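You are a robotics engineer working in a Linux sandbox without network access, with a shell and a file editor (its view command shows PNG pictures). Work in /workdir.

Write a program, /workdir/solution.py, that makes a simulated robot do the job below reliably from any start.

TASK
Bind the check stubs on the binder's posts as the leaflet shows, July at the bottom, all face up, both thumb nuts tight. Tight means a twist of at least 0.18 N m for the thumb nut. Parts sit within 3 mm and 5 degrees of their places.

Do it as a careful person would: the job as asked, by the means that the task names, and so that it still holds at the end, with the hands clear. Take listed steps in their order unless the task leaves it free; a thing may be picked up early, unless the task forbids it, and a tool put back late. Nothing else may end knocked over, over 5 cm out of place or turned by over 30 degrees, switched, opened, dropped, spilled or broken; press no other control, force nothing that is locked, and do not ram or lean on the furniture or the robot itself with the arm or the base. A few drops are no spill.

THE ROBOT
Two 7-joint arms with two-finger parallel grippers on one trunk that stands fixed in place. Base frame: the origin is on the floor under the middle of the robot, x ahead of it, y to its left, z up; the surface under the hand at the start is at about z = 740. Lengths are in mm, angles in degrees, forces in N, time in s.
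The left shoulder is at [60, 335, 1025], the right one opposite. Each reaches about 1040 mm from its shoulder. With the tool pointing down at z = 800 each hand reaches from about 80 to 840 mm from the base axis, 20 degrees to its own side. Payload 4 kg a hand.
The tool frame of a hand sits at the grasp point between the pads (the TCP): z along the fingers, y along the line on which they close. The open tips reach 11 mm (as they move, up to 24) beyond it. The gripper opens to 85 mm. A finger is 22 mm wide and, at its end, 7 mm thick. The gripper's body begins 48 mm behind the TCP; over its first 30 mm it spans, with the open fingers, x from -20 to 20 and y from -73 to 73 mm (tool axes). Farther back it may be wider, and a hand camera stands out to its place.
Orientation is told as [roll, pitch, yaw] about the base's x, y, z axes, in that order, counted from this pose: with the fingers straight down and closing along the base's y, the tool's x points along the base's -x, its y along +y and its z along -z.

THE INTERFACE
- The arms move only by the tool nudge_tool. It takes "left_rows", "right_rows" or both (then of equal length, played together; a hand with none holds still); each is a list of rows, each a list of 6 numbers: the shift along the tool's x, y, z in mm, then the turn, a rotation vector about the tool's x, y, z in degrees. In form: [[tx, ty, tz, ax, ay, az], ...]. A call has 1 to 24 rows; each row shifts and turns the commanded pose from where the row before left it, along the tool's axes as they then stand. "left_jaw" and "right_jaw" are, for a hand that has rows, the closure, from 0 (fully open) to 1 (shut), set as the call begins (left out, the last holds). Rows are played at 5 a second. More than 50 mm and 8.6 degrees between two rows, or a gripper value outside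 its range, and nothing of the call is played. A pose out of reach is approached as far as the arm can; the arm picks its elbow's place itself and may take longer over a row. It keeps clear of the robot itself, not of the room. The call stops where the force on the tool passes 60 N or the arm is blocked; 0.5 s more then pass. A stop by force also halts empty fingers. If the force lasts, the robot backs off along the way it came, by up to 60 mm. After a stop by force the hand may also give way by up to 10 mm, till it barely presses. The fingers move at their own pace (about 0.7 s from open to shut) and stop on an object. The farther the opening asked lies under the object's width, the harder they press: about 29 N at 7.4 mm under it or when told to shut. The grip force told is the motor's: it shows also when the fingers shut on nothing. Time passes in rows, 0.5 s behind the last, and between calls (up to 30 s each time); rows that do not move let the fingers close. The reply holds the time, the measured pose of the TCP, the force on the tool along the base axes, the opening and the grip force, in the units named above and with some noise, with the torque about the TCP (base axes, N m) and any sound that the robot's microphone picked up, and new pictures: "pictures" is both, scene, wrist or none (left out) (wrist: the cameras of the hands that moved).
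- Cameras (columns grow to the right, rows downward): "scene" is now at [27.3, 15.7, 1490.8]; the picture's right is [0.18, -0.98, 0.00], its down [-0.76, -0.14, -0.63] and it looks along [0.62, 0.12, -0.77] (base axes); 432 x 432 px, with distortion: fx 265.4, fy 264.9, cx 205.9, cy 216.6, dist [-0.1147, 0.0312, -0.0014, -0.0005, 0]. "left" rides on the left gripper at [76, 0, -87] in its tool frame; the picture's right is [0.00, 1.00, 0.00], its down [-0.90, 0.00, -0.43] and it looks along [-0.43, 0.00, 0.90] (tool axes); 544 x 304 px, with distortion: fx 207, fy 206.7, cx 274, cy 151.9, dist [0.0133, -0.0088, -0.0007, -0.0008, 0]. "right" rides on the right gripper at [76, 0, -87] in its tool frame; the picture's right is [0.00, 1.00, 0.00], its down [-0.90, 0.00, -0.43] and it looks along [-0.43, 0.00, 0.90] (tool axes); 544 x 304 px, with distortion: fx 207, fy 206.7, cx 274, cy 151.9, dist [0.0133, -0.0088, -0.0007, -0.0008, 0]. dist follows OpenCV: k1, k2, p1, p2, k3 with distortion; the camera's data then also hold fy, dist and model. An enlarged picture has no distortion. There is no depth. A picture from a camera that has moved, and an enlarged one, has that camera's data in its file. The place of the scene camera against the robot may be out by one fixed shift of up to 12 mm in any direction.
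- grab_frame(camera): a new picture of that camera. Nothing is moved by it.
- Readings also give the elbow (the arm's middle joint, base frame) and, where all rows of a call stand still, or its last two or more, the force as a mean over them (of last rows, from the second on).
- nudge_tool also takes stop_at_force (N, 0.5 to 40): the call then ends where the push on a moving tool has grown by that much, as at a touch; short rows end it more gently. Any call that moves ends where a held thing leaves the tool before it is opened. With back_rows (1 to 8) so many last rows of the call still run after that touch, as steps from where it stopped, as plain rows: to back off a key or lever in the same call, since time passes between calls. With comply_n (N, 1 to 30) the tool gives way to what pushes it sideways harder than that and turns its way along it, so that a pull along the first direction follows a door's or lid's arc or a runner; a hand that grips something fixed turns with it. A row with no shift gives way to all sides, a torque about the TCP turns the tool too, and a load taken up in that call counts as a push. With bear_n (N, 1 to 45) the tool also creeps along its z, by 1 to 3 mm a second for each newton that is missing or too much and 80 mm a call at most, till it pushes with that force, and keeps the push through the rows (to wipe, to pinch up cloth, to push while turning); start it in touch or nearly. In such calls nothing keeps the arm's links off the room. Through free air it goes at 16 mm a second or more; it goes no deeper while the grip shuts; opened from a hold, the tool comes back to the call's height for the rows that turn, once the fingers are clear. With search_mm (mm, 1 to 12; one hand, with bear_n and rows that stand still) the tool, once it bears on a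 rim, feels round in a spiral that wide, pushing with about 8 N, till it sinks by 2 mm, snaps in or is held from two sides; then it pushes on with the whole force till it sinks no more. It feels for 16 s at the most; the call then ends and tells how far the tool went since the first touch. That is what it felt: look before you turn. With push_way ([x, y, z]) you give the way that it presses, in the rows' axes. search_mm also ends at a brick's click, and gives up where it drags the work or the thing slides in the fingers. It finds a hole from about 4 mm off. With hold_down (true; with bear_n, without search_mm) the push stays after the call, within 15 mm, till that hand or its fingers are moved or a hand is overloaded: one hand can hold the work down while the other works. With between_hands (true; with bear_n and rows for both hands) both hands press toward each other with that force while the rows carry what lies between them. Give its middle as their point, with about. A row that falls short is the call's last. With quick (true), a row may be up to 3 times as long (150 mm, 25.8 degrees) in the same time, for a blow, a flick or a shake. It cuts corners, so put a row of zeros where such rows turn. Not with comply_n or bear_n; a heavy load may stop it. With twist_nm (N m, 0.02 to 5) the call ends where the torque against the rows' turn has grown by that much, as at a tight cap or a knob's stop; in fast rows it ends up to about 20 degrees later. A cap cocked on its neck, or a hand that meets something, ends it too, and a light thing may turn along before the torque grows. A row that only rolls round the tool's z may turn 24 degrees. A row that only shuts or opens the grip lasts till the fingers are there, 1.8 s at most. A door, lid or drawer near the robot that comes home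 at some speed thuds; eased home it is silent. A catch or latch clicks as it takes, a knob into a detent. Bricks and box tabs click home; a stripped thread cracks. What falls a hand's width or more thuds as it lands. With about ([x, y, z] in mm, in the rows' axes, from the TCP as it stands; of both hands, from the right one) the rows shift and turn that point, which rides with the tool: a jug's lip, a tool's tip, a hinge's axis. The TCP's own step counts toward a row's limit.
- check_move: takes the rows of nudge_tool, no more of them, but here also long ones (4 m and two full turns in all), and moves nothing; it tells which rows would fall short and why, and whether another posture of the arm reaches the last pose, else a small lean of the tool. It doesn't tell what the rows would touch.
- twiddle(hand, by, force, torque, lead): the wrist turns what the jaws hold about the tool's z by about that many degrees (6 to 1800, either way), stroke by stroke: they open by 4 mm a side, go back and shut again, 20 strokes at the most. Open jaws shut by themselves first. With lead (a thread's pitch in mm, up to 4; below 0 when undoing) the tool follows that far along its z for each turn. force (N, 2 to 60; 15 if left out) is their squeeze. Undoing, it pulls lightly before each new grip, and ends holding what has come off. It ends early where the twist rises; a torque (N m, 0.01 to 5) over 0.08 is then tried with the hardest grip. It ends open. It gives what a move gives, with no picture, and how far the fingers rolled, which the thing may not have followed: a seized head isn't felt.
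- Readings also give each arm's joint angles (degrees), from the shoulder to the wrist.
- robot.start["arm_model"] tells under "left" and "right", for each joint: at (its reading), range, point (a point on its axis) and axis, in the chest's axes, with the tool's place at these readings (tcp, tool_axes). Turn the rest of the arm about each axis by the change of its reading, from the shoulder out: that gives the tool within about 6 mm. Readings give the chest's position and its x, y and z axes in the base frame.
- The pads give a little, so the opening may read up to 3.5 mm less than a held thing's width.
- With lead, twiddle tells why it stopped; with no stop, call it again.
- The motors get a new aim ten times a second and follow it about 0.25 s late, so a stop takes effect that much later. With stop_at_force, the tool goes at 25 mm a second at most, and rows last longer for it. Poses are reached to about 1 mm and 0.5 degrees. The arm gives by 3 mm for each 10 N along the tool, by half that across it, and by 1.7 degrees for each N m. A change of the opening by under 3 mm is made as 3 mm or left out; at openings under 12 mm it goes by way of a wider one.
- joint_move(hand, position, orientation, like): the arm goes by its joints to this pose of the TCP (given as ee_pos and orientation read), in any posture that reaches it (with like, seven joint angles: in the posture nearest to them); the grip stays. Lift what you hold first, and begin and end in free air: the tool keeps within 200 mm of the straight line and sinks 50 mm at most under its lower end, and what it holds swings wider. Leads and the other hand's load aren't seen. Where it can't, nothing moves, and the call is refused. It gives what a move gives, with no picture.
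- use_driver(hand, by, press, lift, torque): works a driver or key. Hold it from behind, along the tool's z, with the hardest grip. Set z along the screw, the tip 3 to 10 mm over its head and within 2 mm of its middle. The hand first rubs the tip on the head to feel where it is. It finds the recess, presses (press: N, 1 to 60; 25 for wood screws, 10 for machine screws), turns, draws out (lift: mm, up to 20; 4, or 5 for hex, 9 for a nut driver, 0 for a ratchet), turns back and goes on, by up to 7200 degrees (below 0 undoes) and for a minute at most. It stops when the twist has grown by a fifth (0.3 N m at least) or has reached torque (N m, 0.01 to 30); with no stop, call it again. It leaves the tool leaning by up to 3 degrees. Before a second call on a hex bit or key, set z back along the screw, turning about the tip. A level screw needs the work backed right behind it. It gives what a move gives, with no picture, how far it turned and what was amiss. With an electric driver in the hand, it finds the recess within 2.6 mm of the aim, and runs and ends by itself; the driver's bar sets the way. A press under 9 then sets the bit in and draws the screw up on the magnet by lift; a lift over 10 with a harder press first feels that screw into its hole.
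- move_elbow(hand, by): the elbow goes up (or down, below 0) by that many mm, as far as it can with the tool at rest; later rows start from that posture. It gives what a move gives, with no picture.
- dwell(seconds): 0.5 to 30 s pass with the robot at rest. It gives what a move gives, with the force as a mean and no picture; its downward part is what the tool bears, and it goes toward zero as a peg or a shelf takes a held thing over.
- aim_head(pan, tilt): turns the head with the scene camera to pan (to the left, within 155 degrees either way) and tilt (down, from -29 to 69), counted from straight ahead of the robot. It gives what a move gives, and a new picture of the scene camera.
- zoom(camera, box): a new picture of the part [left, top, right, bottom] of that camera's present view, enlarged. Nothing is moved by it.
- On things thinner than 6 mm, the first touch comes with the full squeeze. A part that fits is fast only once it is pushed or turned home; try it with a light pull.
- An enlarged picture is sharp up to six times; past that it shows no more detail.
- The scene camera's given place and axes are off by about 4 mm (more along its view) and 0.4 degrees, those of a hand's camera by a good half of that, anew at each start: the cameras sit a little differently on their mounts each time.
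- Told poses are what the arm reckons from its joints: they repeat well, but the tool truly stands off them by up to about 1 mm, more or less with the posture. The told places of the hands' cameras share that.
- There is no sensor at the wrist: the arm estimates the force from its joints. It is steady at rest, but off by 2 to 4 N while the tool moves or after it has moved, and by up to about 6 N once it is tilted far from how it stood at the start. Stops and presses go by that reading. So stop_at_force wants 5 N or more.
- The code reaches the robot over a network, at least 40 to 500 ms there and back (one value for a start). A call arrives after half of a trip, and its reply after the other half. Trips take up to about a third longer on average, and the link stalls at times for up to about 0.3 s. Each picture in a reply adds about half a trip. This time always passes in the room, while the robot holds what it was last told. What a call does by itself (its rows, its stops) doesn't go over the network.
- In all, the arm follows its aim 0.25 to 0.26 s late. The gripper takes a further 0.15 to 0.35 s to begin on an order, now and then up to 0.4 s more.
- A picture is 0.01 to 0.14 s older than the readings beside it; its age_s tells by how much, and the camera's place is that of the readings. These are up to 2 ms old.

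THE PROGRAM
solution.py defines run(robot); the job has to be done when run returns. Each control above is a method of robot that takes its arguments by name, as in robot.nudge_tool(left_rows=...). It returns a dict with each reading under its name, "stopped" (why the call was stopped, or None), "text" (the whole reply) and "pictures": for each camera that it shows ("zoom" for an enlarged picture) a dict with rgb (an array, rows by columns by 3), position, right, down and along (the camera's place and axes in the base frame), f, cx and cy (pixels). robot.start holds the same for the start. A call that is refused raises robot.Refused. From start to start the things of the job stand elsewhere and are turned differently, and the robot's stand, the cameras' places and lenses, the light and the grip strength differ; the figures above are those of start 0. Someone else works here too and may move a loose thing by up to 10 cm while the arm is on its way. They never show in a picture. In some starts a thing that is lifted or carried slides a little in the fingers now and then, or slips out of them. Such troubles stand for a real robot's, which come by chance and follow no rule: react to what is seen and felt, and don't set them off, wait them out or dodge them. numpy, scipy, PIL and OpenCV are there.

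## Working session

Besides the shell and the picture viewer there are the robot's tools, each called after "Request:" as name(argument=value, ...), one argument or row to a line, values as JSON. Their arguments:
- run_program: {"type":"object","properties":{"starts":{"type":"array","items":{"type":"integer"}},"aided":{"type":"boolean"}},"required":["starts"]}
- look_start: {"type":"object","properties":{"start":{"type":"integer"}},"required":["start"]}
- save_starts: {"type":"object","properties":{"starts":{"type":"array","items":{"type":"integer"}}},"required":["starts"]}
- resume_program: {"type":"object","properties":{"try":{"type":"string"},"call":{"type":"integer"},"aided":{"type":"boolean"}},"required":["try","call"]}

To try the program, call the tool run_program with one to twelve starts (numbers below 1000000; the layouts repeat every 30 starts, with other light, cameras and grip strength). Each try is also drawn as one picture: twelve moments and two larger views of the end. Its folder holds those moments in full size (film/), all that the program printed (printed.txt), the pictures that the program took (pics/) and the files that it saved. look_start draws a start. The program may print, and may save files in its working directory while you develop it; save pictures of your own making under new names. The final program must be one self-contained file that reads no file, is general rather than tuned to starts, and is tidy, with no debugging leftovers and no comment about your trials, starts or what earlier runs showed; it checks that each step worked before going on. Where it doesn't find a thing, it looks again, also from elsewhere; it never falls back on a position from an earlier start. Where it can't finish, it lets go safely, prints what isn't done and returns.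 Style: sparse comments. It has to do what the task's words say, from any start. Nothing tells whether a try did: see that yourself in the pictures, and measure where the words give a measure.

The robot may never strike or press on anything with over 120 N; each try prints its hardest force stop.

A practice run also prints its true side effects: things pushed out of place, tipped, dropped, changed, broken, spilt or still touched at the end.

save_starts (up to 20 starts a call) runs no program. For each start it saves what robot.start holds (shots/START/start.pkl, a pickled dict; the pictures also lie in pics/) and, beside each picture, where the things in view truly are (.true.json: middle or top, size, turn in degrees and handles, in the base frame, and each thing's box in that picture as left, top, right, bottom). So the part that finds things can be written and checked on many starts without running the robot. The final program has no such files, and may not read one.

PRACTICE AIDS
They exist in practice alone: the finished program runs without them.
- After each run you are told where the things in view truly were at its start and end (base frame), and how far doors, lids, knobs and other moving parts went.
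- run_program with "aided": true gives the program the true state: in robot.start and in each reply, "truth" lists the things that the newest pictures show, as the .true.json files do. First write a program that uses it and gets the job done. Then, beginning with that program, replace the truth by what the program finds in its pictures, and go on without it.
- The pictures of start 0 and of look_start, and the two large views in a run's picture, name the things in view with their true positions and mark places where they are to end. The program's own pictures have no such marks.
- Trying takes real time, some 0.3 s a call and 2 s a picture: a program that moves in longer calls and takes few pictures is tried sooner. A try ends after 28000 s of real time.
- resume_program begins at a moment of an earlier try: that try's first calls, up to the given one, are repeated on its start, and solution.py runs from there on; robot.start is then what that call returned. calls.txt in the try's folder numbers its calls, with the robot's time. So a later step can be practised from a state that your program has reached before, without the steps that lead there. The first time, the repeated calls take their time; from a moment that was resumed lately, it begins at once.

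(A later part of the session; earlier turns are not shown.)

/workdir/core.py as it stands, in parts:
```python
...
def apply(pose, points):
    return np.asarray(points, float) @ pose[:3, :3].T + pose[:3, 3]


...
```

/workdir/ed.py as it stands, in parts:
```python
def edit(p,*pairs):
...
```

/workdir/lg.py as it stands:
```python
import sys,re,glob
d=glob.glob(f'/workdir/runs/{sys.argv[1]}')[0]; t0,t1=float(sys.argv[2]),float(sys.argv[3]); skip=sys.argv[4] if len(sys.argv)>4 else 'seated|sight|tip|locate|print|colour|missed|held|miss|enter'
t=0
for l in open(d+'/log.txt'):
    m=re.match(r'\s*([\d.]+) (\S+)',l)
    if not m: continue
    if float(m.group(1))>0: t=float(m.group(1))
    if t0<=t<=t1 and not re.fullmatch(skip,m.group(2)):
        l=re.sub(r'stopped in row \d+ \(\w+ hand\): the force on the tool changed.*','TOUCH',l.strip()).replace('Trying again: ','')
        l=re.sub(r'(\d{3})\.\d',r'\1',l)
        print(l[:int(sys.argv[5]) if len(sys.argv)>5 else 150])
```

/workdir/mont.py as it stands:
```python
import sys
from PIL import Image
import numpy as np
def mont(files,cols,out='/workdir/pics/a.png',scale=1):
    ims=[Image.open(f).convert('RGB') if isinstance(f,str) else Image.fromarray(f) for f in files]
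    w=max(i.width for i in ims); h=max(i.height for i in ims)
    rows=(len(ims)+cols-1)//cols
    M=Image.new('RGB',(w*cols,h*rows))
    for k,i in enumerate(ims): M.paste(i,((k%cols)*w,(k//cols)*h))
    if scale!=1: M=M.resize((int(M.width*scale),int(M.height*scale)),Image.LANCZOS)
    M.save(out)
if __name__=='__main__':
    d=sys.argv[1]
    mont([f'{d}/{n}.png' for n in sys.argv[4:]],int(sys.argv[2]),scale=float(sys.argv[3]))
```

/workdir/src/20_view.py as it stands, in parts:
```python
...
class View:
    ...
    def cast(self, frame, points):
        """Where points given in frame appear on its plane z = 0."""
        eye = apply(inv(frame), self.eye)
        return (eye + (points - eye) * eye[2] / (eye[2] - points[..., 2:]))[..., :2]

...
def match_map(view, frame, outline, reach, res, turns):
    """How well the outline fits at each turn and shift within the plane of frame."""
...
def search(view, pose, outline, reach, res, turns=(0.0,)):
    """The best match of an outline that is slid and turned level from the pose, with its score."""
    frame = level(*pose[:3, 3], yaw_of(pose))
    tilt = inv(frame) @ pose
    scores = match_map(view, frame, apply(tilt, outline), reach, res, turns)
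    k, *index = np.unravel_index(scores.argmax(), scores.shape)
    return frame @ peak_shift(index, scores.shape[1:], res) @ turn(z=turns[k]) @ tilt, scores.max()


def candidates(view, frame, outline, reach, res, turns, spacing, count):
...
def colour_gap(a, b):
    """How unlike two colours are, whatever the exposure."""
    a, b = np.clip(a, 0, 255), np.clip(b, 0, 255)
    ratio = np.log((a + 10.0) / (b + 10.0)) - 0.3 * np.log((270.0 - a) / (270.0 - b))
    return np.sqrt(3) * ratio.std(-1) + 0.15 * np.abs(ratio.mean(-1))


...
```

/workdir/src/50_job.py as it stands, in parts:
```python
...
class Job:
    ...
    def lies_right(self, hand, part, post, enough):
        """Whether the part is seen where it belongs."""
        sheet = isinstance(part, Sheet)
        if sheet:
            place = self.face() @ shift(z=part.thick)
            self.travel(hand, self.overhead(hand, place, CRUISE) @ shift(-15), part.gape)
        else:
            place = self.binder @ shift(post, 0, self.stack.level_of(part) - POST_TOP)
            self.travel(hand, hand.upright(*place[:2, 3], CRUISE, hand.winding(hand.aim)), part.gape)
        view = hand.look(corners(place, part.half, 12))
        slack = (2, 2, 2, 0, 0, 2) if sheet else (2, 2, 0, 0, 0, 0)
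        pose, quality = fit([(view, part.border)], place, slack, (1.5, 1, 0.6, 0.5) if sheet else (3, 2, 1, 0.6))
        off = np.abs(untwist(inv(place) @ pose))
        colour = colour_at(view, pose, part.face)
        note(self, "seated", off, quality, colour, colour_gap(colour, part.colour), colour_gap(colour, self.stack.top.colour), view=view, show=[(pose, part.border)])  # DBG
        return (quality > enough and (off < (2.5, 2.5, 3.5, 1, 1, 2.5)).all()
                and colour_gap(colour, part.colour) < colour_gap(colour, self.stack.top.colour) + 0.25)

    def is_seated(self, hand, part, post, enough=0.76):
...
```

```bash
cd /workdir && cat stub_inject.py stub_plain.py inject.py; cat sh.py rs.py; cat t32.py; cat t10.py; cat m.py
```

```text
import sys; sys.path.insert(0,'/workdir')
import core, inject
def plan(rng,part):
    n=1 if isinstance(part,core.Ring) or part.name[:4] in ('July','Augu') else 2
    return [str(k) for k in rng.choice(['late','late','way','near'],n)]
def run(robot):
    inject.arm(robot,plan,tighten=False)
    core.run(robot)
import sys; sys.path.insert(0,'/workdir')
import core
def run(robot):
    job=core.Job(robot)
    import builtins
    def p(*a):
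        builtins.print(*a); core.note(job,'PRINT',*a)
    core.print=p
    try:
        job.run()
    except (core.Trouble, robot.Refused) as trouble:
        job.give_up(trouble)
"""dev only: drop parts on purpose"""
import core, numpy as np, zlib, builtins
from core import *
def arm(robot,plan,tighten=False):
    """plan(rng, part) -> list of mishaps"""
    rng=np.random.default_rng(zlib.crc32(repr(robot.start['left_ee_pos']).encode()+robot.start['pictures']['scene']['rgb'][:9].tobytes()))
    deliver,mount=Job.deliver,Job.mount
    st={'todo':[],'job':None}
    core.print=lambda *a: core.note(st['job'],'PRINT',*a)
    if not tighten: Job.tighten=lambda s,p:None
    core.TRIES=500
    def report(self,part,how):
        if st['did']: core.note(self,'RESULT',how,part.name[:6],st['did'],int(self.hands[0].readings['t']-st['t0']),'s',st['n'],'troubles')
        st['did']=None
    def my_print(*a):
        core.note(st['job'],'PRINT',*a); st['n']=st.get('n',0)+1
        if st['n']>24 and a[0].startswith('Trying'): raise Trouble('too many tries')
    core.print=my_print
    def my_mount(self,part,post=None):
        st.update(job=self,todo=list(plan(rng,part)),did=None,n=0,t0=self.hands[0].readings['t'])
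        try:
            mount(self,part,post); report(self,part,'ok')
        except Trouble as t:
            st['did']=st['did'] or 'none'; report(self,part,'FAILED'); core.note(self,'GAVEUP',truth=part,scene=True); builtins.print('GAVE UP',part.name,t); st['n']=0
            raise
    def my_deliver(self,hand,part,post):
        if not st['todo']: return deliver(self,hand,part,post)
        report(self,part,'ok')
        kind=st['did']=st['todo'].pop(0); st.update(n=-1,t0=self.hands[0].readings['t'])
        core.note(self,'INJECT',part.name,kind)
        if kind=='binder':
            a=rng.choice([0,3.14])+rng.uniform(-.4,.4); r=rng.uniform(20,70)
            self.binder=shift(r*np.cos(a),r*np.sin(a))@self.binder@turn(z=rng.uniform(-20,20))
            return deliver(self,hand,part,post)
        seat=self.seat(hand,part,post); sheet=isinstance(part,Sheet)
        tool=shift(z=32)@self.binder@seat@inv(hand.hold)
        goal=hand.leaned(shift(*self.binder[:3,1]*-45*sheet)@tool@shift(-35))
        def drop(rows=None):
            hand.play([STILL]*3 if rows is None else rows,part.width+7); hand.play([STILL]*3,part.squeeze)
        if kind=='flip':
            hand=self.turn_over(hand,part); self.set_down(hand,part)
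        elif kind=='edge':
            hand.hold=hand.hold@shift(z=-7)@turn(z=-yaw_of(hand.hold))@turn(y=0)@shift(z=7)
            home=self.sheets[int(rng.integers(9))].home
            self.travel(hand,hand.upright(*home[:2,3],830,180))
            t=hand.upright(*home[:2,3],762,180)@turn(y=-68*rng.choice([1]))@shift(z=-18)
            s=t if t[2,0]>0 else hand.upright(*home[:2,3],762,180)@turn(y=68)@shift(z=-18)
            hand.move(shift(z=40)@s); hand.move(s,speed=20,stop_at_force=6); drop()
        elif kind=='late':
            start=hand.aim; d=apart(goal,start); u=np.r_[unit(goal[:2,3]-start[:2,3]),0]
            stop=shift(*-u*min(d,rng.uniform(60,190)))@goal
            self.carry(hand,stop)
            drop(hand.rows([hand.leaned(shift(*u*min(110,apart(goal,stop)))@hand.aim)],200))
        elif kind=='way':
            start=hand.aim; share=rng.uniform(0.1,1.0)
            stop=shift(*(goal[:2,3]-start[:2,3])*(share-1))@goal
            if apart(stop,self.face())>BERTH: stop=shift(z=LOW-stop[2,3])@stop
            step=np.r_[unit(goal[:2,3]-start[:2,3]),0]*min(60,apart(goal,stop))
            self.carry(hand,stop)
            drop(hand.rows([hand.leaned(shift(*step)@hand.aim)],100))
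        elif kind=='near':
            a=rng.uniform(0,6.28); r=rng.uniform(45,95)
            self.carry(hand,shift(*self.face()[:2,3]+r*np.array([np.cos(a),np.sin(a)])-goal[:2,3])@goal); drop()
        elif kind=='sight':
            self.carry(hand,goal); drop()
        elif kind=='beside':
            off=rng.choice([-1,1])*(37+part.half[1])
            p=self.face()@shift(rng.uniform(-30,30),off)
            self.carry(hand,shift(*p[:2,3]-(tool@hand.hold)[:2,3],-20)@tool); drop()
        raise Trouble('injected')
    Job.deliver,Job.mount=my_deliver,my_mount
import sys,re,glob
d=f'/workdir/runs/{sys.argv[1]}'; t0,t1=float(sys.argv[2]),float(sys.argv[3]); t=0; out=[]
for l in open(d+'/log.txt'):
    m=re.match(r'\s*([\d.]+) (\S+) ?(.*)',l)
    if not m: continue
    if float(m[1])>0: t=float(m[1])
    if not t0<=t<=t1: continue
    k,r=m[2],m[3]; v=re.search(r' v0?(\d+)',l); v=v[1] if v else ''
    nums=lambda s:[float(x) for x in re.findall(r'-?\d+\.?\d*',s)]
    g=[nums(x) for x in re.findall(r'\[([^\[\]]*)\]',r)]
    P=lambda a:' '.join('%.0f'%x for x in a)
    if k=='far' and not g: out.append('f'+v+'-')
    elif k=='survey': out.append('S'+v)
    elif k=='near': out.append(f'n{v}['+(P(g[0]) if g else '')+']')
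    elif k=='down': out.append('down%.1f'%nums(r)[0])
    elif k=='shut': out.append('shut%.1f'%nums(r)[0])
    elif k=='drag': out.append(f"{'PUSH' if '5.00 ' in r.split(']')[-1] else 'RUB'}{v}[{P(g[1][:2])}]"+('' if 'True' in r else 'notclear'))
    elif k=='slid': out.append('short%.1f'%nums(r)[0]+('STOP' if 'stopped' in r else ''))
    elif k=='TROUBLE': out.append('T['+(P(g[0]) if g else '')+']\n%.0f'%t)
    elif k in('INJECT','RESULT'): out.append(k+' '+r.strip())
    elif k=='PRINT' and not re.search('blocked|no room|injected|no grip',r): out.append('"'+re.sub(r'Trying again: |the |third quarter |fourth quarter ','',r)[:40].strip()+'"')
    elif k in('handed','set','press','low','SHORT'): out.append(k)
print(' '.join(out))
import glob,sys,re
tot=bad=0
for f in sorted(glob.glob(f'/workdir/runs/{sys.argv[1]}_*/log.txt')):
    out=[]
    for l in open(f):
        m=re.match(r'\s*([\d.]+) RESULT (\w+) (\S+) +(\S+) (\d+) s (-?\d+)',l)
        if m:
            tot+=1; bad+=m[2]!='ok'
            if m[2]!='ok' or int(m[5])>230 or int(m[6])>2: out.append(f"{'' if m[2]=='ok' else 'FAILED '}{m[3][:4]} {m[4]} {float(m[1])-int(m[5]):.0f}-{float(m[1]):.0f} n{m[6]}")
    print(f.split('/')[3],'; '.join(out))
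print(tot,'injections',bad,'failed')
import time
from mock import *
from t10 import load
from mont import mont
from viz import over
import dbg
def setup(s,k):
    j=job(s); T=truth(s%30)
    g=lambda n:[t for t in T if t['name'].startswith(n)][0]
    b=g('binder back'); j.binder=level(*b['centre'][:2],840,b['yaw'])@shift(0,16)
    j.leaflet=level(b['centre'][0]+200,b['centre'][1],740,-90)
    for i,sh in enumerate(j.sheets):
        t=g(dbg.NAMES[sh.name[:4]]); sh.home=level(*t['centre'][:2],752,t['yaw'])
        if i<=k: j.lifted.add(sh)
        if i<k: j.done.append(sh); j.stack=j.stack.plus(sh,None)
    return j
if __name__=='__main__':
  out=[]
  for run,s,k,ns in (('033_start32',32,7,(114,125,130)),('033_start27',27,3,(96,)),('033_start31',31,5,(103,105))):
    for n in ns:
        j=setup(s,k); part=j.sheets[k]
        view,ps=load(run,n); t=time.time(); pose=locate([view],part,ps[0],34)
        print(run,n,'%.1fs'%(time.time()-t),dbg.fmt(pose))
        if pose is None: continue
        hand=j.nearest(pose); hand.aim=view.told@inv(hand.mount)
        up=upper_side(part,pose)
        tool=j.best_grip(hand,part,up,j.clutter(view,part,up))
        g=inv(up)@tool
        print('   wanted',j.is_wanted(view,part,pose),'printed',is_printed(view,pose),'row',np.round(up[2,:3],2),'tool',dbg.fmt(tool),'wind %.0f'%hand.winding(tool),'grip',np.round(g[:3,3]),'pitch %.0f'%tilt_of(g),'cam over plane %.0f'%apply(g,(100,0,-80))[2],'room %.1f'%j.room(apply(tool,hull(part.gape))))
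        out.append(over(view,[(pose,part.outline),(tool,np.stack([fingertips(part.gape)]*2,1))]))
  mont(out,3)
import pickle,numpy as np,core,glob,re,sys
from core import *
from PIL import Image
from mont import mont
def load(d,n):
    p,fix,ps=pickle.load(open(glob.glob(f'runs/{d}/v{n:03d}_*.pkl')[0],'rb')); return View(p,fix),ps
C=[('029_start2',(159,176,177,179,180),(495,137,743)),('029_start2',(183,187,188,190,191),(466,-3,753)),('029_start4',(218,220,221,222,223),(631,-15,829)),('029_start5',(196,199,202,205,207),(609,231,751)),('029_start7',(185,188,189,191,193),(602,-256,756))]
if __name__=='__main__':
  out=[]
  for d,ns,p in C:
    for n in ns:
        view,_=load(d,n)
        im,seen=view.patch(level(*p,-90),55,0.55)
        out.append(np.uint8(np.clip(im*seen[...,None],0,255))[::-1])
  mont(out,5)
import sys,glob
from mont import mont
d=glob.glob(f'/workdir/runs/{sys.argv[1]}')[0]
fs=[glob.glob(f'{d}/v{int(n):03d}_*.jpg')[0] if n.isdigit() else f'{d}/{n}' for n in sys.argv[4:]]
mont(fs,int(sys.argv[2]),scale=float(sys.argv[3]))
```

```bash
cd /workdir && cat dbg.py; ls runs | tail -30
```

```text
import numpy as np, pickle, time
from PIL import Image
N=[0]; T0=time.time(); LOG=None
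NAMES={'July':'july','Augu':'august','Sept':'september','thir':'third','Octo':'october','Nove':'november','Dece':'december','four':'fourth','cove':'binder cover','wash':'post washer','thum':'thumb nut','bind':'binder back'}
def fmt(x):
    import core
    if isinstance(x,np.ndarray) and x.shape==(4,4): return fmt(np.r_[x[:3,3],core.yaw_of(x),core.tilt_of(x)])
    if isinstance(x,(np.ndarray,list,tuple)): return '['+' '.join(fmt(v) for v in x)+']'
    if isinstance(x,(float,np.floating)): return f'{x:.2f}' if abs(x)<10 else f'{x:.1f}'
    if x is None: return '-'
    return str(x)[:90]
def note(job,name,*vals,view=None,show=(),truth=None,quiet=False,scene=False,text=False):
    import core
    from viz import over
    global LOG
    if LOG is None: LOG=open('log.txt','a')
    rd={'t':0} if job is None else job.readings if hasattr(job,'readings') else job.hands[0].readings; tag=''
    if view is not None:
        N[0]+=1; tag=f'v{N[0]:03d}'
        n=name.split()[0]
        pickle.dump((view.picture,core.inv(view.told)@view.pose,[p for p,o in show]),open(f'{tag}_{n}.pkl','wb'))
        Image.fromarray(over(view,show,1,tag+' '+name)).save(f'{tag}_{n}.jpg',quality=85)
    tr=''
    if truth is not None and 'truth' in job.robot.start:
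        T=list(rd.get('truth',[]))
        if scene or not T:
            r=job.robot.grab_frame(camera='scene'); T=list(r.get('truth',[]))
            for h in job.hands:
                if core.apart(h.aim,h.rest)>5: T+=job.robot.grab_frame(camera=h.name).get('truth',[])
        else: T=[]
        tr=' TRUE '+' '.join(sorted({fmt([*t['centre'],t['yaw'],t['tilt']]) for t in T if t['name'].startswith(NAMES[truth.name[:4]])})) if T else ''
    line=f"{rd['t']:6.1f} {name} "+' '.join(fmt(v) for v in vals)+f' {tag}{tr}'
    if text: line+=' | '+' | '.join(l for l in rd['text'].split('\n') if l and not l.startswith(('left_','right_','chest','head','t:','truth')))[:330]
    LOG.write(line+'\n'); LOG.flush()
032_start25
033_start23
033_start26
033_start27
033_start28
033_start31
033_start32
034_start100
034_start101
034_start102
034_start103
034_start104
034_start105
034_start106
034_start107
035_start13
035_start17
035_start2
035_start23
035_start27
035_start28
035_start3
035_start5
035_start8
035_start9
036_start11
036_start17
036_start3
036_start5
036_start8
```

```bash
cd /workdir && cat exp1.py; cat t37.py; python3 t37.py | head -60; for s in 11 17 3; do head -30 runs/036_start$s/printed.txt; done
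```

```text
import sys; sys.path.insert(0,'/workdir')
import core, numpy as np
from core import *
def attempt(j,part,name,sink=0.7,pitch=0,roll=0,comply=0,bear=0):
    for guess in j.guesses(part):
        hand=j.nearest(guess); r=j.inspect(hand,part,guess)
        if r: break
    pose,tool=r
    pose=level(*pose[:2,3],TABLE+2,yaw_of(pose)); j.spots[part]=[pose]
    foot=level(*pose[:3,3],yaw_of(tool))@shift(z=-2+11*abs(np.sin(np.radians(pitch))))@DOWN@turn(y=pitch)@turn(x=roll)
    tool=foot@shift(z=-tip_reach(54))
    longer=tip_reach(54)-tip_reach(part.gape)
    hand.move(shift(z=8)@tool,speed=60); m0=np.array(hand.read('moment')); f0=hand.read('force')[2]
    hand.move(shift(z=-7)@tool,speed=12,stop_at_force=6)
    short=hand.pose[2,3]+longer-tool[2,3]
    mx=lambda: float((np.array(hand.read('moment'))-m0)@tool[:3,0])
    rl=lambda: float(untwist(inv(tool)@hand.pose)[3])
    a=(short,hand.read('force')[2]-f0,mx(),rl())
    if comply:
        hand.play([STILL]*10,bear_n=bear,comply_n=comply); hand.aim=hand.pose; b=(hand.read('force')[2]-f0,mx(),rl())
        hand.move(shift(z=longer)@hand.aim,speed=25)
    elif bear:
        hand.play([STILL]*6,bear_n=bear); b=(hand.read('force')[2]-f0,mx(),rl())
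    else:
        hand.move(shift(z=short-sink)@tool,speed=25); b=(hand.read('force')[2]-f0,mx(),rl())
    if bear and not comply: hand.play([STILL]*6,part.squeeze,bear_n=bear); hand.aim=hand.pose
    else: hand.set_jaws(part.squeeze)
    c=(hand.read('opening'),hand.read('gripper_force'),hand.read('force')[2]-f0,mx(),rl()); h=hand.holds(part)
    low=hand.pose
    hand.move(shift(z=10)@low,speed=40); h2=hand.holds(part)
    if h2: hand.move(shift(z=1.5)@low,speed=20)
    hand.set_jaws(part.gape); hand.move(shift(z=40)@low)
    core.note(j,'EXP',name,int(h),int(h2),a,b,c)
V=dict(base={},s3=dict(sink=3),s6=dict(sink=6),bear6=dict(bear=6),bear14=dict(bear=14),comply=dict(bear=10,comply=2),p15=dict(pitch=15,sink=3),rp=dict(roll=1),rm=dict(roll=-1),p15l=dict(pitch=15))
def run(robot):
    j=Job(robot); j.prepare(); part=j.sheets[3]
    for dx,yaw in ((-150,0),(-150,70)):
        hand,_=j.fetch(part)
        place=level(max(345,j.face()[0,3]+dx),j.face()[1,3],TABLE+2,yaw)
        tools=[place@turn(z=s)@inv(hand.hold) for s in (0,180)]; t=min(tools,key=lambda t:abs(hand.winding(t)-175))
        j.carry(hand,shift(z=30)@t); hand.move(t,speed=20,stop_at_force=6); hand.set_jaws(part.gape); j.spots[part]=[place]
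        for k,v in V.items(): attempt(j,part,k,**v)
        break
import glob,re,numpy as np
rows=[]
for f in sorted(glob.glob('runs/03[1-5]_*/log.txt')):
    name=None; prev=''
    for l in open(f):
        m=re.match(r'\s*([\d.]+) far (\w+)',l)
        if m: name=m[2]
        m=re.match(r'\s*([\d.]+) seated \[(.*?)\] (\S+) \[(.*?)\] (\S+) (\S+) v(\d+)',l)
        if m: rows.append((f[5:].split('/')[0],int(m[7]),name,prev,float(m[3]),float(m[5]),float(m[6]),[float(x) for x in m[2].split()]))
        k=l.split()[1]
        if k in('low','TROUBLE','press'): prev=k
import pickle; pickle.dump(rows,open('seated.pkl','wb'))
for n in ('July','August','September','third','October','November','December','fourth','cover','washer','thumb'):
    for p in ('low','TROUBLE'):
        r=[x for x in rows if x[2]==n and x[3]==p]
        if r: print(n,p,len(r),'q',np.round(np.percentile([x[4] for x in r],[0,10,50,90,100]),2),'own-below',np.round(np.percentile([x[5]-x[6] for x in r],[0,10,50,90,100]),2))
July low 32 q [0.2  0.89 0.96 0.97 0.98] own-below [-0.19 -0.12 -0.06  0.13  0.18]
July TROUBLE 47 q [0.15 0.22 0.31 0.47 0.97] own-below [-0.08  0.    0.23  0.28  0.29]
August low 32 q [0.56 0.63 0.92 0.97 0.99] own-below [-0.93 -0.92 -0.91 -0.88 -0.84]
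August TROUBLE 34 q [0.46 0.52 0.77 0.83 0.87] own-below [-0.92  0.76  0.86  0.91  0.92]
September low 32 q [0.5  0.85 0.96 0.98 0.99] own-below [-0.98 -0.94 -0.82 -0.69 -0.62]
September TROUBLE 59 q [0.46 0.53 0.7  0.82 0.9 ] own-below [-0.74  0.74  0.89  0.9   0.9 ]
third low 23 q [0.61 0.76 0.87 0.92 0.98] own-below [-0.59 -0.57 -0.5  -0.44 -0.43]
third TROUBLE 129 q [0.55 0.78 0.91 0.98 0.99] own-below [0.21 0.29 0.32 0.37 0.43]
October low 25 q [0.87 0.92 0.98 0.99 1.  ] own-below [-1.12 -1.02 -0.96 -0.93 -0.91]
October TROUBLE 37 q [0.39 0.57 0.65 0.76 0.85] own-below [0.58 0.59 1.08 1.17 1.21]
November low 24 q [0.92 0.94 0.97 0.98 0.99] own-below [-1.72 -1.72 -1.65 -1.47 -1.41]
November TROUBLE 21 q [0.37 0.47 0.61 0.68 0.7 ] own-below [1.58 1.62 1.69 1.75 1.75]
December low 23 q [0.89 0.91 0.97 0.99 0.99] own-below [-0.66 -0.65 -0.63 -0.53 -0.45]
December TROUBLE 21 q [0.36 0.41 0.61 0.66 0.71] own-below [-0.63 -0.61  0.42  1.27  1.27]
fourth low 19 q [0.86 0.92 0.99 1.   1.  ] own-below [-0.44 -0.43 -0.41 -0.38 -0.33]
fourth TROUBLE 68 q [0.33 0.92 0.97 0.99 0.99] own-below [0.42 0.55 0.59 0.61 1.04]
cover low 20 q [0.7  0.97 0.99 0.99 1.  ] own-below [-0.7  -0.68 -0.62 -0.47 -0.42]
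cover TROUBLE 23 q [0.39 0.41 0.62 0.76 0.79] own-below [-0.71 -0.5   0.38  0.46  0.57]
washer low 38 q [0.69 0.99 1.   1.   1.  ] own-below [-0.99 -0.54 -0.37 -0.2  -0.17]
washer TROUBLE 32 q [0.29 0.32 0.42 0.63 0.67] own-below [-0.31  0.49  0.55  0.92  0.93]
thumb low 36 q [0.93 0.95 0.99 1.   1.  ] own-below [-1.15 -1.13 -1.06 -0.97 -0.64]
thumb TROUBLE 30 q [0.19 0.28 0.38 0.52 0.6 ] own-below [0.07 0.09 0.68 0.93 0.98]
```

```bash
cd /workdir && cat > e1.py <<'EOF'
from ed import edit
edit('20_view.py',
('''    tilt = inv(frame) @ pose
    scores = match_map(view, frame, apply(tilt, outline), reach, res, turns)
''','''    tilt = inv(frame) @ pose
    outline = apply(tilt, outline)
    if np.abs(view.cast(frame, outline)).max() > 3 * np.abs(outline).max() + 20:
        return pose, 0.0
    scores = match_map(view, frame, outline, reach, res, turns)
'''))
edit('50_job.py',
('''        return (quality > enough and (off < (2.5, 2.5, 3.5, 1, 1, 2.5)).all()
                and colour_gap(colour, part.colour) < colour_gap(colour, self.stack.top.colour) + 0.25)
''','''        covered = self.stack.top is Base or colour_gap(colour, part.colour) < colour_gap(colour, self.stack.top.colour)
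        return covered and quality > enough and (off < (2.5, 2.5, 3.5, 1, 1, 2.5)).all()
'''))
EOF
python3 e1.py; python3 sh.py 035_start13 516 2030; echo; python3 sh.py 035_start17 684 1690
```

```text
T[403 -63 763 -78 57]
523 f92- S93 n95[401 -56 762 -78 57] RUB96[-40 0] short15.4STOP T[403 -63 763 -79 55]
588 SHORT "arm fell short" T[403 -63 763 -79 55]
615 SHORT f107- S108 n110[402 -56 762 -79 54] RUB111[-24 9] short14.5STOP T[404 -63 763 -79 56]
687 n119[403 -57 762 -79 54] RUB120[-100 0] short16.8STOP T[404 -63 763 -78 56]
730 f124- f125- S126 n128[403 -56 762 -79 56] RUB129[-75 0] short15.6STOP T[405 -63 763 -78 57]
796 f141- n143[] S144 n146[403 -56 763 -78 58] RUB147[-31 -26] short16.1STOP T[405 -63 763 -78 57]
900 SHORT "arm fell short" T[405 -63 763 -78 57]
915 SHORT f158- S159 SHORT "arm fell short" T[405 -63 763 -78 57]
984 SHORT f167- S168 SHORT "arm fell short" T[405 -63 763 -78 57]
1051 SHORT f173- S174 n176[403 -56 762 -79 58] RUB177[-55 0] short15.3STOP T[405 -63 763 -78 58]
1125 f181- n183[] S184 n186[404 -56 762 -78 58] PUSH187[5 -24] short14.8STOP T[405 -63 763 -78 58]
1207 SHORT "arm fell short" T[405 -63 763 -78 58]
1222 SHORT f195- S196 n198[404 -56 763 -78 58] RUB199[-14 -38] short17.5STOP T[406 -63 764 -78 59]
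1295 n204[405 -57 763 -79 58] RUB205[-98 17] short19.6STOP T[406 -63 764 -78 59]
1324 f209- f210- S211 n213[404 -56 762 -79 60] RUB214[-40 0] short17.8STOP T[406 -63 764 -78 59]
1395 SHORT "arm fell short" T[406 -63 764 -78 60]
1409 f225- S226 n228[405 -56 763 -79 61] PUSH229[5 -24] short44.0STOP T[406 -63 764 -78 60]
1494 n234[404 -56 763 -79 61] RUB235[-48 28] short16.5STOP T[407 -63 764 -78 61]
1522 f239- f240- S241 SHORT "arm fell short" T[407 -63 764 -78 61]
1580 SHORT f254- S255 n257[406 -56 763 -79 62] RUB258[-31 26] short14.8STOP T[408 -63 764 -78 62]
1676 n263[406 -56 764 -79 63] RUB264[-98 17] short15.4STOP T[410 -62 765 -78 66]
1708 f268- f269- S270 SHORT "arm fell short" T[410 -62 765 -78 66]
1763 f274- f275- S276 SHORT "arm fell short" T[410 -62 765 -78 66]
1831 f283- f284- S285 SHORT "arm fell short" T[410 -62 765 -78 66]
1912 f303- S304 n306[408 -56 764 -79 68] PUSH307[8 -39] SHORT "arm fell short" RESULT FAILED third  late 1507 s 25 troubles "Stopped: too many tries" "Not done: putting on divider" "Not done: putting on October stubs" "Not done: putting on November stubs" "Not done: putting on December stubs" "Not done: putting on divider" "Not done: putting on cover" "Not done: putting on washer" "Not done: putting on washer" "Not done: putting on thumb nut" "Not done: putting on thumb nut" "Not done: tightening a thumb nut" "Not done: tightening a thumb nut" SHORT

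T[524 -4 751 44 1]
693 n105[519 -10 750 44 1] RUB106[70 26] short3.1 T[532 -5 763 45 38]
743 n111[] S112 f113- n115[523 -7 751 45 1] RUB116[87 50] short88.6STOP T[527 -1 750 45 1]
815 f120- f121- f122- S123 f124- n126[522 -6 751 45 1] RUB127[40 0] short1.9 T[531 -1 751 48 10]
903 n132[527 -7 751 47 2] RUB133[98 17] short1.7 T[535 -1 750 49 1]
946 f139- S140 f141- n143[532 -6 751 49 2] RUB144[74 -13] short1.5 T[536 -1 750 49 1]
1042 n149[532 -6 751 48 2] RUB150[35 -20] short1.7 T[536 0 746 48 5]
1085 n155[532 -6 748 48 4] RUB156[94 34] short1.0 T[539 1 746 48 5]
1129 f160- f161- S162 f163- n165[535 -4 748 48 4] RUB166[100 0] short24.6STOP T[539 1 746 48 5]
1215 n171[] f172- S173 n175[535 -4 747 48 5] RUB176[55 0] short1.7 T[540 2 746 48 5]
1303 n181[536 -4 746 48 6] RUB182[87 50] short2.7 T[543 4 746 48 5]
1347 f186- S187 f188- n190[539 -2 747 48 4] RUB191[77 64] short1.3 T[544 5 746 48 5]
1418 f195- S196 n198[] f199- n201[540 -1 747 48 4] RUB202[48 28] short1.2 T[546 6 746 48 5]
1499 f206- S207 f208- f209- f211- n213[542 0 748 48 4] RUB214[98 -17] short0.9 T[546 6 741 47 0]
1604 S219 f220- n222[542 1 742 47 1] RUB223[98 17] short1.8 T[615 18 741 47 0]
1682
```

```bash
cd /workdir && python3 m.py 035_start13 2 1 95 96 186 187 && cp pics/a.png pics/b.png; python3 m.py 035_start17 2 1 105 106 149 166; python3 lg.py 035_start13 520 620 | cut -c1-330 | head -50
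```

```text
522 PRINT injected
522 TROUBLE   TRUE [403 -63.0 763 -78.0 57]
546 far third quarter divider - v092
559 survey [0 0 1 3 1 1 1 2 1] v093
571 far third quarter divider [402 -56.3 761 -78.5 57.6] v094
574 near [401 -56.3 762 -78.5 56.7] v095
577 drag [401 -56.3 762 -78.5 56.7] [-40.0 0.00 0.00] 3.56 [389 -55.4 777 -165 12.0] 0.00 True v096
588 slid 15.4 [390 -55.0 792 -165 12.1] [0.40 -0.90 -0.90] TOUCH
588 PRINT there was no room to take the third quarter divider
588 TROUBLE   TRUE [403 -63.0 763 -79.0 55]
0.0 binder [465 -80.5 840 -78.5 0.00] 0.60 v100
611 far third quarter divider [401 -56.1 763 -79.1 55.0] v103
615 SHORT [349 -20.8 795 -77.8 53.7] [-1.17 77.1 -55.8 3.44 -0.12 -0.07]  | right hand out of reach, approached as far as the arm can: row 8 (row 8: t
615 PRINT the arm fell short
615 TROUBLE   TRUE [403 -63.0 763 -79.0 55]
619 SHORT [380 -440 1080 -77.8 50.3] [294 -32.4 74.4 0.10 0.06 0.08]  | right hand out of reach, approached as far as the arm can: row 6 (row 6: joint
```

View /workdir/pics/b.png

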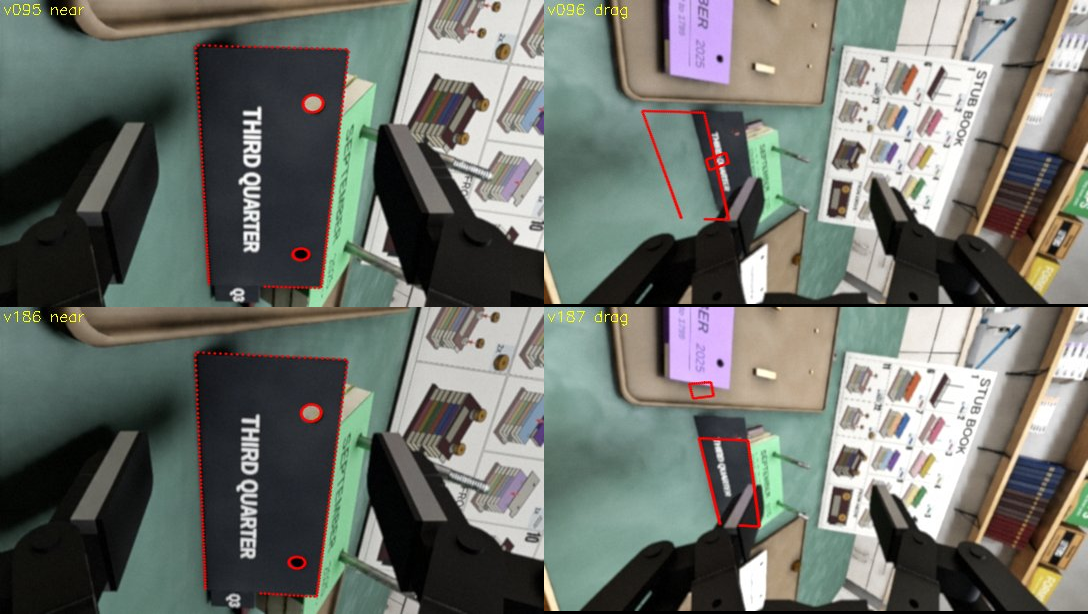

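View /workdir/pics/a.png

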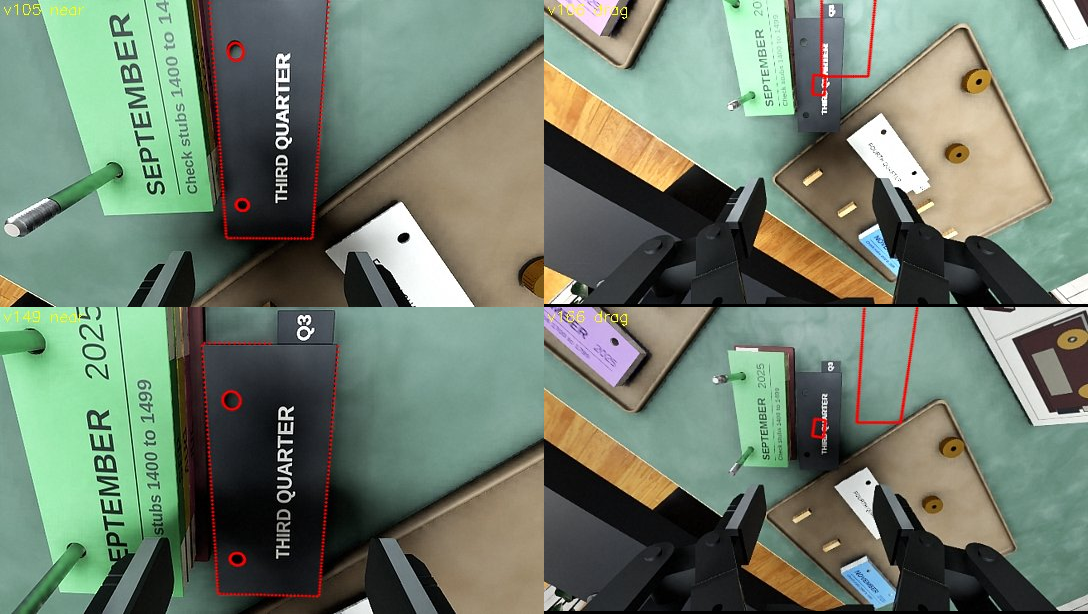

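```bash
cd /workdir && grep -h SHORT runs/035_*/log.txt | sed -e 's/.*SHORT//' | cut -c1-420 | awk '!s[substr($0,1,12)]++' | head -14; echo; python3 sh.py 035_start8 188 640; echo; python3 sh.py 035_start3 349 610; echo;  python3 sh.py 035_start3 805 1140; echo; python3 sh.py 035_start23 384 650; echo; python3 sh.py 035_start9 735 1065
```

```text
 [349.5 -20.8 795.0 -77.8 53.7] [-1.17 77.1 -55.8 3.44 -0.12 -0.07]  | right hand out of reach, approached as far as the arm can: row 8 (row 8: the arm would meet the robot's body; short by 1.0 mm and 3.0 degrees) | right joints allow a turn about the tool's z of: [280.0, 0.0]
 [380.0 -440.0 1080.0 -77.8 50.3] [294.7 -32.4 74.4 0.10 0.06 0.08]  | right hand out of reach, approached as far as the arm can: row 6 (row 6: joint 4 at its end (1 is at the shoulder); short by 29.0 mm and 0.0 degrees) | right joints allow a turn about the tool's z of: [320.0, -200.0]
 [350.7 -21.7 791.9 -76.7 55.7] [-1.41 81.4 -55.8 0.97 -0.41 -0.79]  | right hand out of reach, approached as far as the arm can: row 9 (row 9: the arm would meet the robot's body; short by 33.0 mm and 1.0 degrees) | right joints allow a turn about the tool's z of: [270.0, 0.0]
 [349.3 -22.0 789.3 -76.5 57.5] [-7.02 75.5 -67.7 4.84 -1.79 -3.43]  | right hand out of reach, approached as far as the arm can: row 3 (row 3: the arm would meet the robot's body; short by 17.0 mm and 4.0 degrees) | right joints allow a turn about the tool's z of: [280.0, 0.0]
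 [349.4 -21.8 789.7 -77.0 57.8] [-8.20 74.7 -69.2 5.70 -2.07 -3.71]  | right hand out of reach, approached as far as the arm can: row 3 (row 3: the arm would meet the robot's body; short by 21.0 mm and 4.0 degrees) | right joints allow a turn about the tool's z of: [280.0, 0.0]
 [350.4 -21.7 794.9 -76.0 54.1] [-3.25 79.1 -53.4 4.50 -0.09 -0.03]  | right hand out of reach, approached as far as the arm can: row 8 (row 8: the arm would meet the robot's body; short by 4.0 mm and 4.0 degrees) | right joints allow a turn about the tool's z of: [280.0, 0.0]
 [350.0 -21.5 793.3 -75.5 56.1] [-1.88 82.0 -51.1 14.3 0.04 0.08]  | right hand out of reach, approached as far as the arm can: row 7 (row 7: the arm would meet the robot's body; short by 1.0 mm and 5.0 degrees) | right joints allow a turn about the tool's z of: [80.0, -220.0]
 [405.9 15.8 790.4 -77.7 50.2] [-18.5 -79.7 -57.5 -7.17 1.13 -0.59]  | right hand out of reach, approached as far as the arm can: row 13 (row 13: joint 6 at its end (1 is at the shoulder); short by 9.0 mm and 7.0 degrees) | right joints allow a turn about the tool's z of: [240.0, -120.0]
 [288.5 -33.8 812.1 -65.4 58.5] [-155.7 106.8 -62.4 20.6 1.90 5.08]  | right hand out of reach, approached as far as the arm can: row 10 (row 10: joint 4 at its end (1 is at the shoulder); short by 38.0 mm and 5.0 degrees) | right joints allow a turn about the tool's z of: [310.0, -180.0]
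 [288.6 -33.8 812.0 -65.4 58.5] [-166.0 106.5 -63.5 21.5 2.00 5.13]  | right hand out of reach, approached as far as the arm can: row 9 (row 9: joint 4 at its end (1 is at the shoulder); short by 9.0 mm and 1.0 degrees) | right joints allow a turn about the tool's z of: [310.0, -170.0]
 [288.2 -33.9 812.5 -65.1 58.2] [-164.5 104.4 -63.8 21.1 2.31 5.24]  | right hand out of reach, approached as far as the arm can: row 9 (row 9: joint 4 at its end (1 is at the shoulder); short by 8.0 mm and 1.0 degrees) | right joints allow a turn about the tool's z of: [310.0, -170.0]
 [390.7 28.3 890.0 -168.3 0.00] [-5.79 4.13 -2.90 -2.46 7.45 -9.77]  | right hand out of reach, approached as far as the arm can: row 14 (row 14: joint 3, 5 at its end (1 is at the shoulder); short by 3.0 mm and 5.0 degrees) | right joints allow a turn about the tool's z of: [320.0, -20.0]
 [484.9 -8.40 825.6 -162.4 41.4] [2.15 -46.4 -46.2 -3.77 0.82 -0.58]  | left hand out of reach, approached as far as the arm can: row 12 (row 12: joint 6 at its end (1 is at the shoulder); short by 5.0 mm and 2.0 degrees) | left joints allow a turn about the tool's z of: [230.0, -130.0]
 [380.0 440.0 1080.0 -161.8 37.6] [-34.3 451.1 -161.6 -1.40 0.66 -0.37]  | left hand out of reach, approached as far as the arm can: row 2 (row 2: joint 6 at its end (1 is at the shoulder); short by 38.0 mm and 0.0 degrees) | left joints allow a turn about the tool's z of: [230.0, -120.0]

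T[454 104 762 -87 10]
194 S45 n47[454 102 768 -87 10] down0.3 shut54.1 "stopped in row 9 (left hand): held thing" T[473 -58 756 -81 24]
245 S52 n54[471 -59 760 -82 24] down1.9 shut54.1 "August stubs slipped out" T[475 -58 757 -81 25]
302 n59[471 -58 763 -81 25] down-0.3 shut54.1 "August stubs slipped out" T[478 -56 758 -81 28]
323 n64[476 -57 762 -82 28] RUB65[14 -38] short5.5 T[485 -78 764 -81 1]
351 n70[481 -79 762 -81 28] down2.7 shut54.1 "stopped in row 5 (right hand): held thin" T[481 -185 757 -78 5]
378 S74 n76[482 -186 761 -78 5] down-1.3 shut54.1 low press "August stubs is not in place" T[522 -64 764 -81 0]
454 f91- S92 n94[522 -64 772 -81 2] down-1.6 shut54.1 "stopped in row 5 (right hand): held thin" T[478 -69 757 -81 155]
496 S98 n100[476 -70 760 99 25] down3.6 shut54.1 set n102[493 -410 763 90 0] down-2.3 shut54.1 handed set n105[409 288 763 -93 2] down-1.3 shut54.1 low RESULT ok August late 442 s 7 troubles

T[548 -52 745 173 180]
358 S62 n64[547 -51 751 -7 0] down7.4 T[548 -52 745 173 180]
396 n69[547 -51 751 -7 1] down6.1 T[548 -52 745 173 180]
425 n74[547 -51 751 -7 0] RUB75[74 13] short-1.0 T[619 -39 745 173 180]
469 n80[618 -38 751 -7 1] down-1.8 shut54.1 "stopped in row 13 (right hand): held thi" T[562 -55 754 105 172]
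508 S84 n86[562 -53 759 -74 8] down-1.4 shut54.1 handed set n89[481 393 763 -89 0] down-1.5 shut54.1 RESULT ok Septem near 254 s 4 troubles INJECT September stubs way

T[519 116 747 -169 9]
813 f119- S120 n122[525 117 747 -169 9] down14.6 T[519 116 746 -169 8]
854 n127[525 117 747 -169 7] PUSH128[-74 -15] short64.1STOP T[519 116 746 -169 9]
878 f132- n134[526 117 747 -169 7] down7.8 T[519 116 747 -169 9]
904 n139[525 117 747 -169 7] RUB140[-74 -13] short2.7 T[511 115 747 -169 5]
933 f144- f145- S146 n148[] f149- n151[517 116 747 -169 5] down9.6 T[510 115 746 -169 5]
1005 n156[517 116 747 -169 5] down3.6 shut54.5 "stopped in row 4 (left hand): held thing" T[508 113 746 -167 5]
1028 S160 f161- f162- S163 n165[514 114 747 -167 6] down3.6 shut54.1 set n167[574 238 754 -87 2] down-2.0 shut54.1 low RESULT ok third  late 333 s 6 troubles

T[469 13 745 2 0]
392 S75 n77[470 14 751 2 1] down6.8 T[469 13 745 2 0]
428 n82[470 14 752 2 1] down6.5 T[469 13 745 2 0]
456 n87[470 14 752 2 0] RUB88[-75 0] short-1.6 T[399 12 745 2 0]
495 n93[400 13 751 2 0] down6.9 T[399 12 745 2 0]
523 n98[400 13 751 2 0] down6.8 T[399 12 745 2 0]
551 n103[400 14 752 2 1] RUB104[-12 -22] short-1.4 T[389 -8 745 5 0]
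588 n109[388 -7 752 5 0] down-1.9 shut53.9 low press RESULT ok August late 261 s 6 troubles

T[535 75 761 139 37]
741 S94 n96[538 78 764 139 37] RUB97[16 19] short5.0 T[534 75 760 140 37]
799 n102[537 78 764 140 36] down5.0 shut54.0 "September stubs slipped out" T[531 72 762 140 42]
828 n107[534 75 765 140 42] RUB108[58 -48] short6.1 T[556 46 763 126 46]
864 n113[559 49 766 125 46] RUB114[-8 13] short4.0 T[552 55 762 138 41]
897 n119[555 58 765 138 40] RUB120[35 -42] short6.8 T[566 35 761 112 39]
932 n125[570 36 765 112 39] RUB126[7 -39] short9.1 T[566 19 760 80 34]
967 n131[570 18 764 80 34] down5.1 shut54.3 set n133[375 -161 763 82 0] down-2.0 shut54.0 low RESULT ok Septem near 327 s 6 troubles
```

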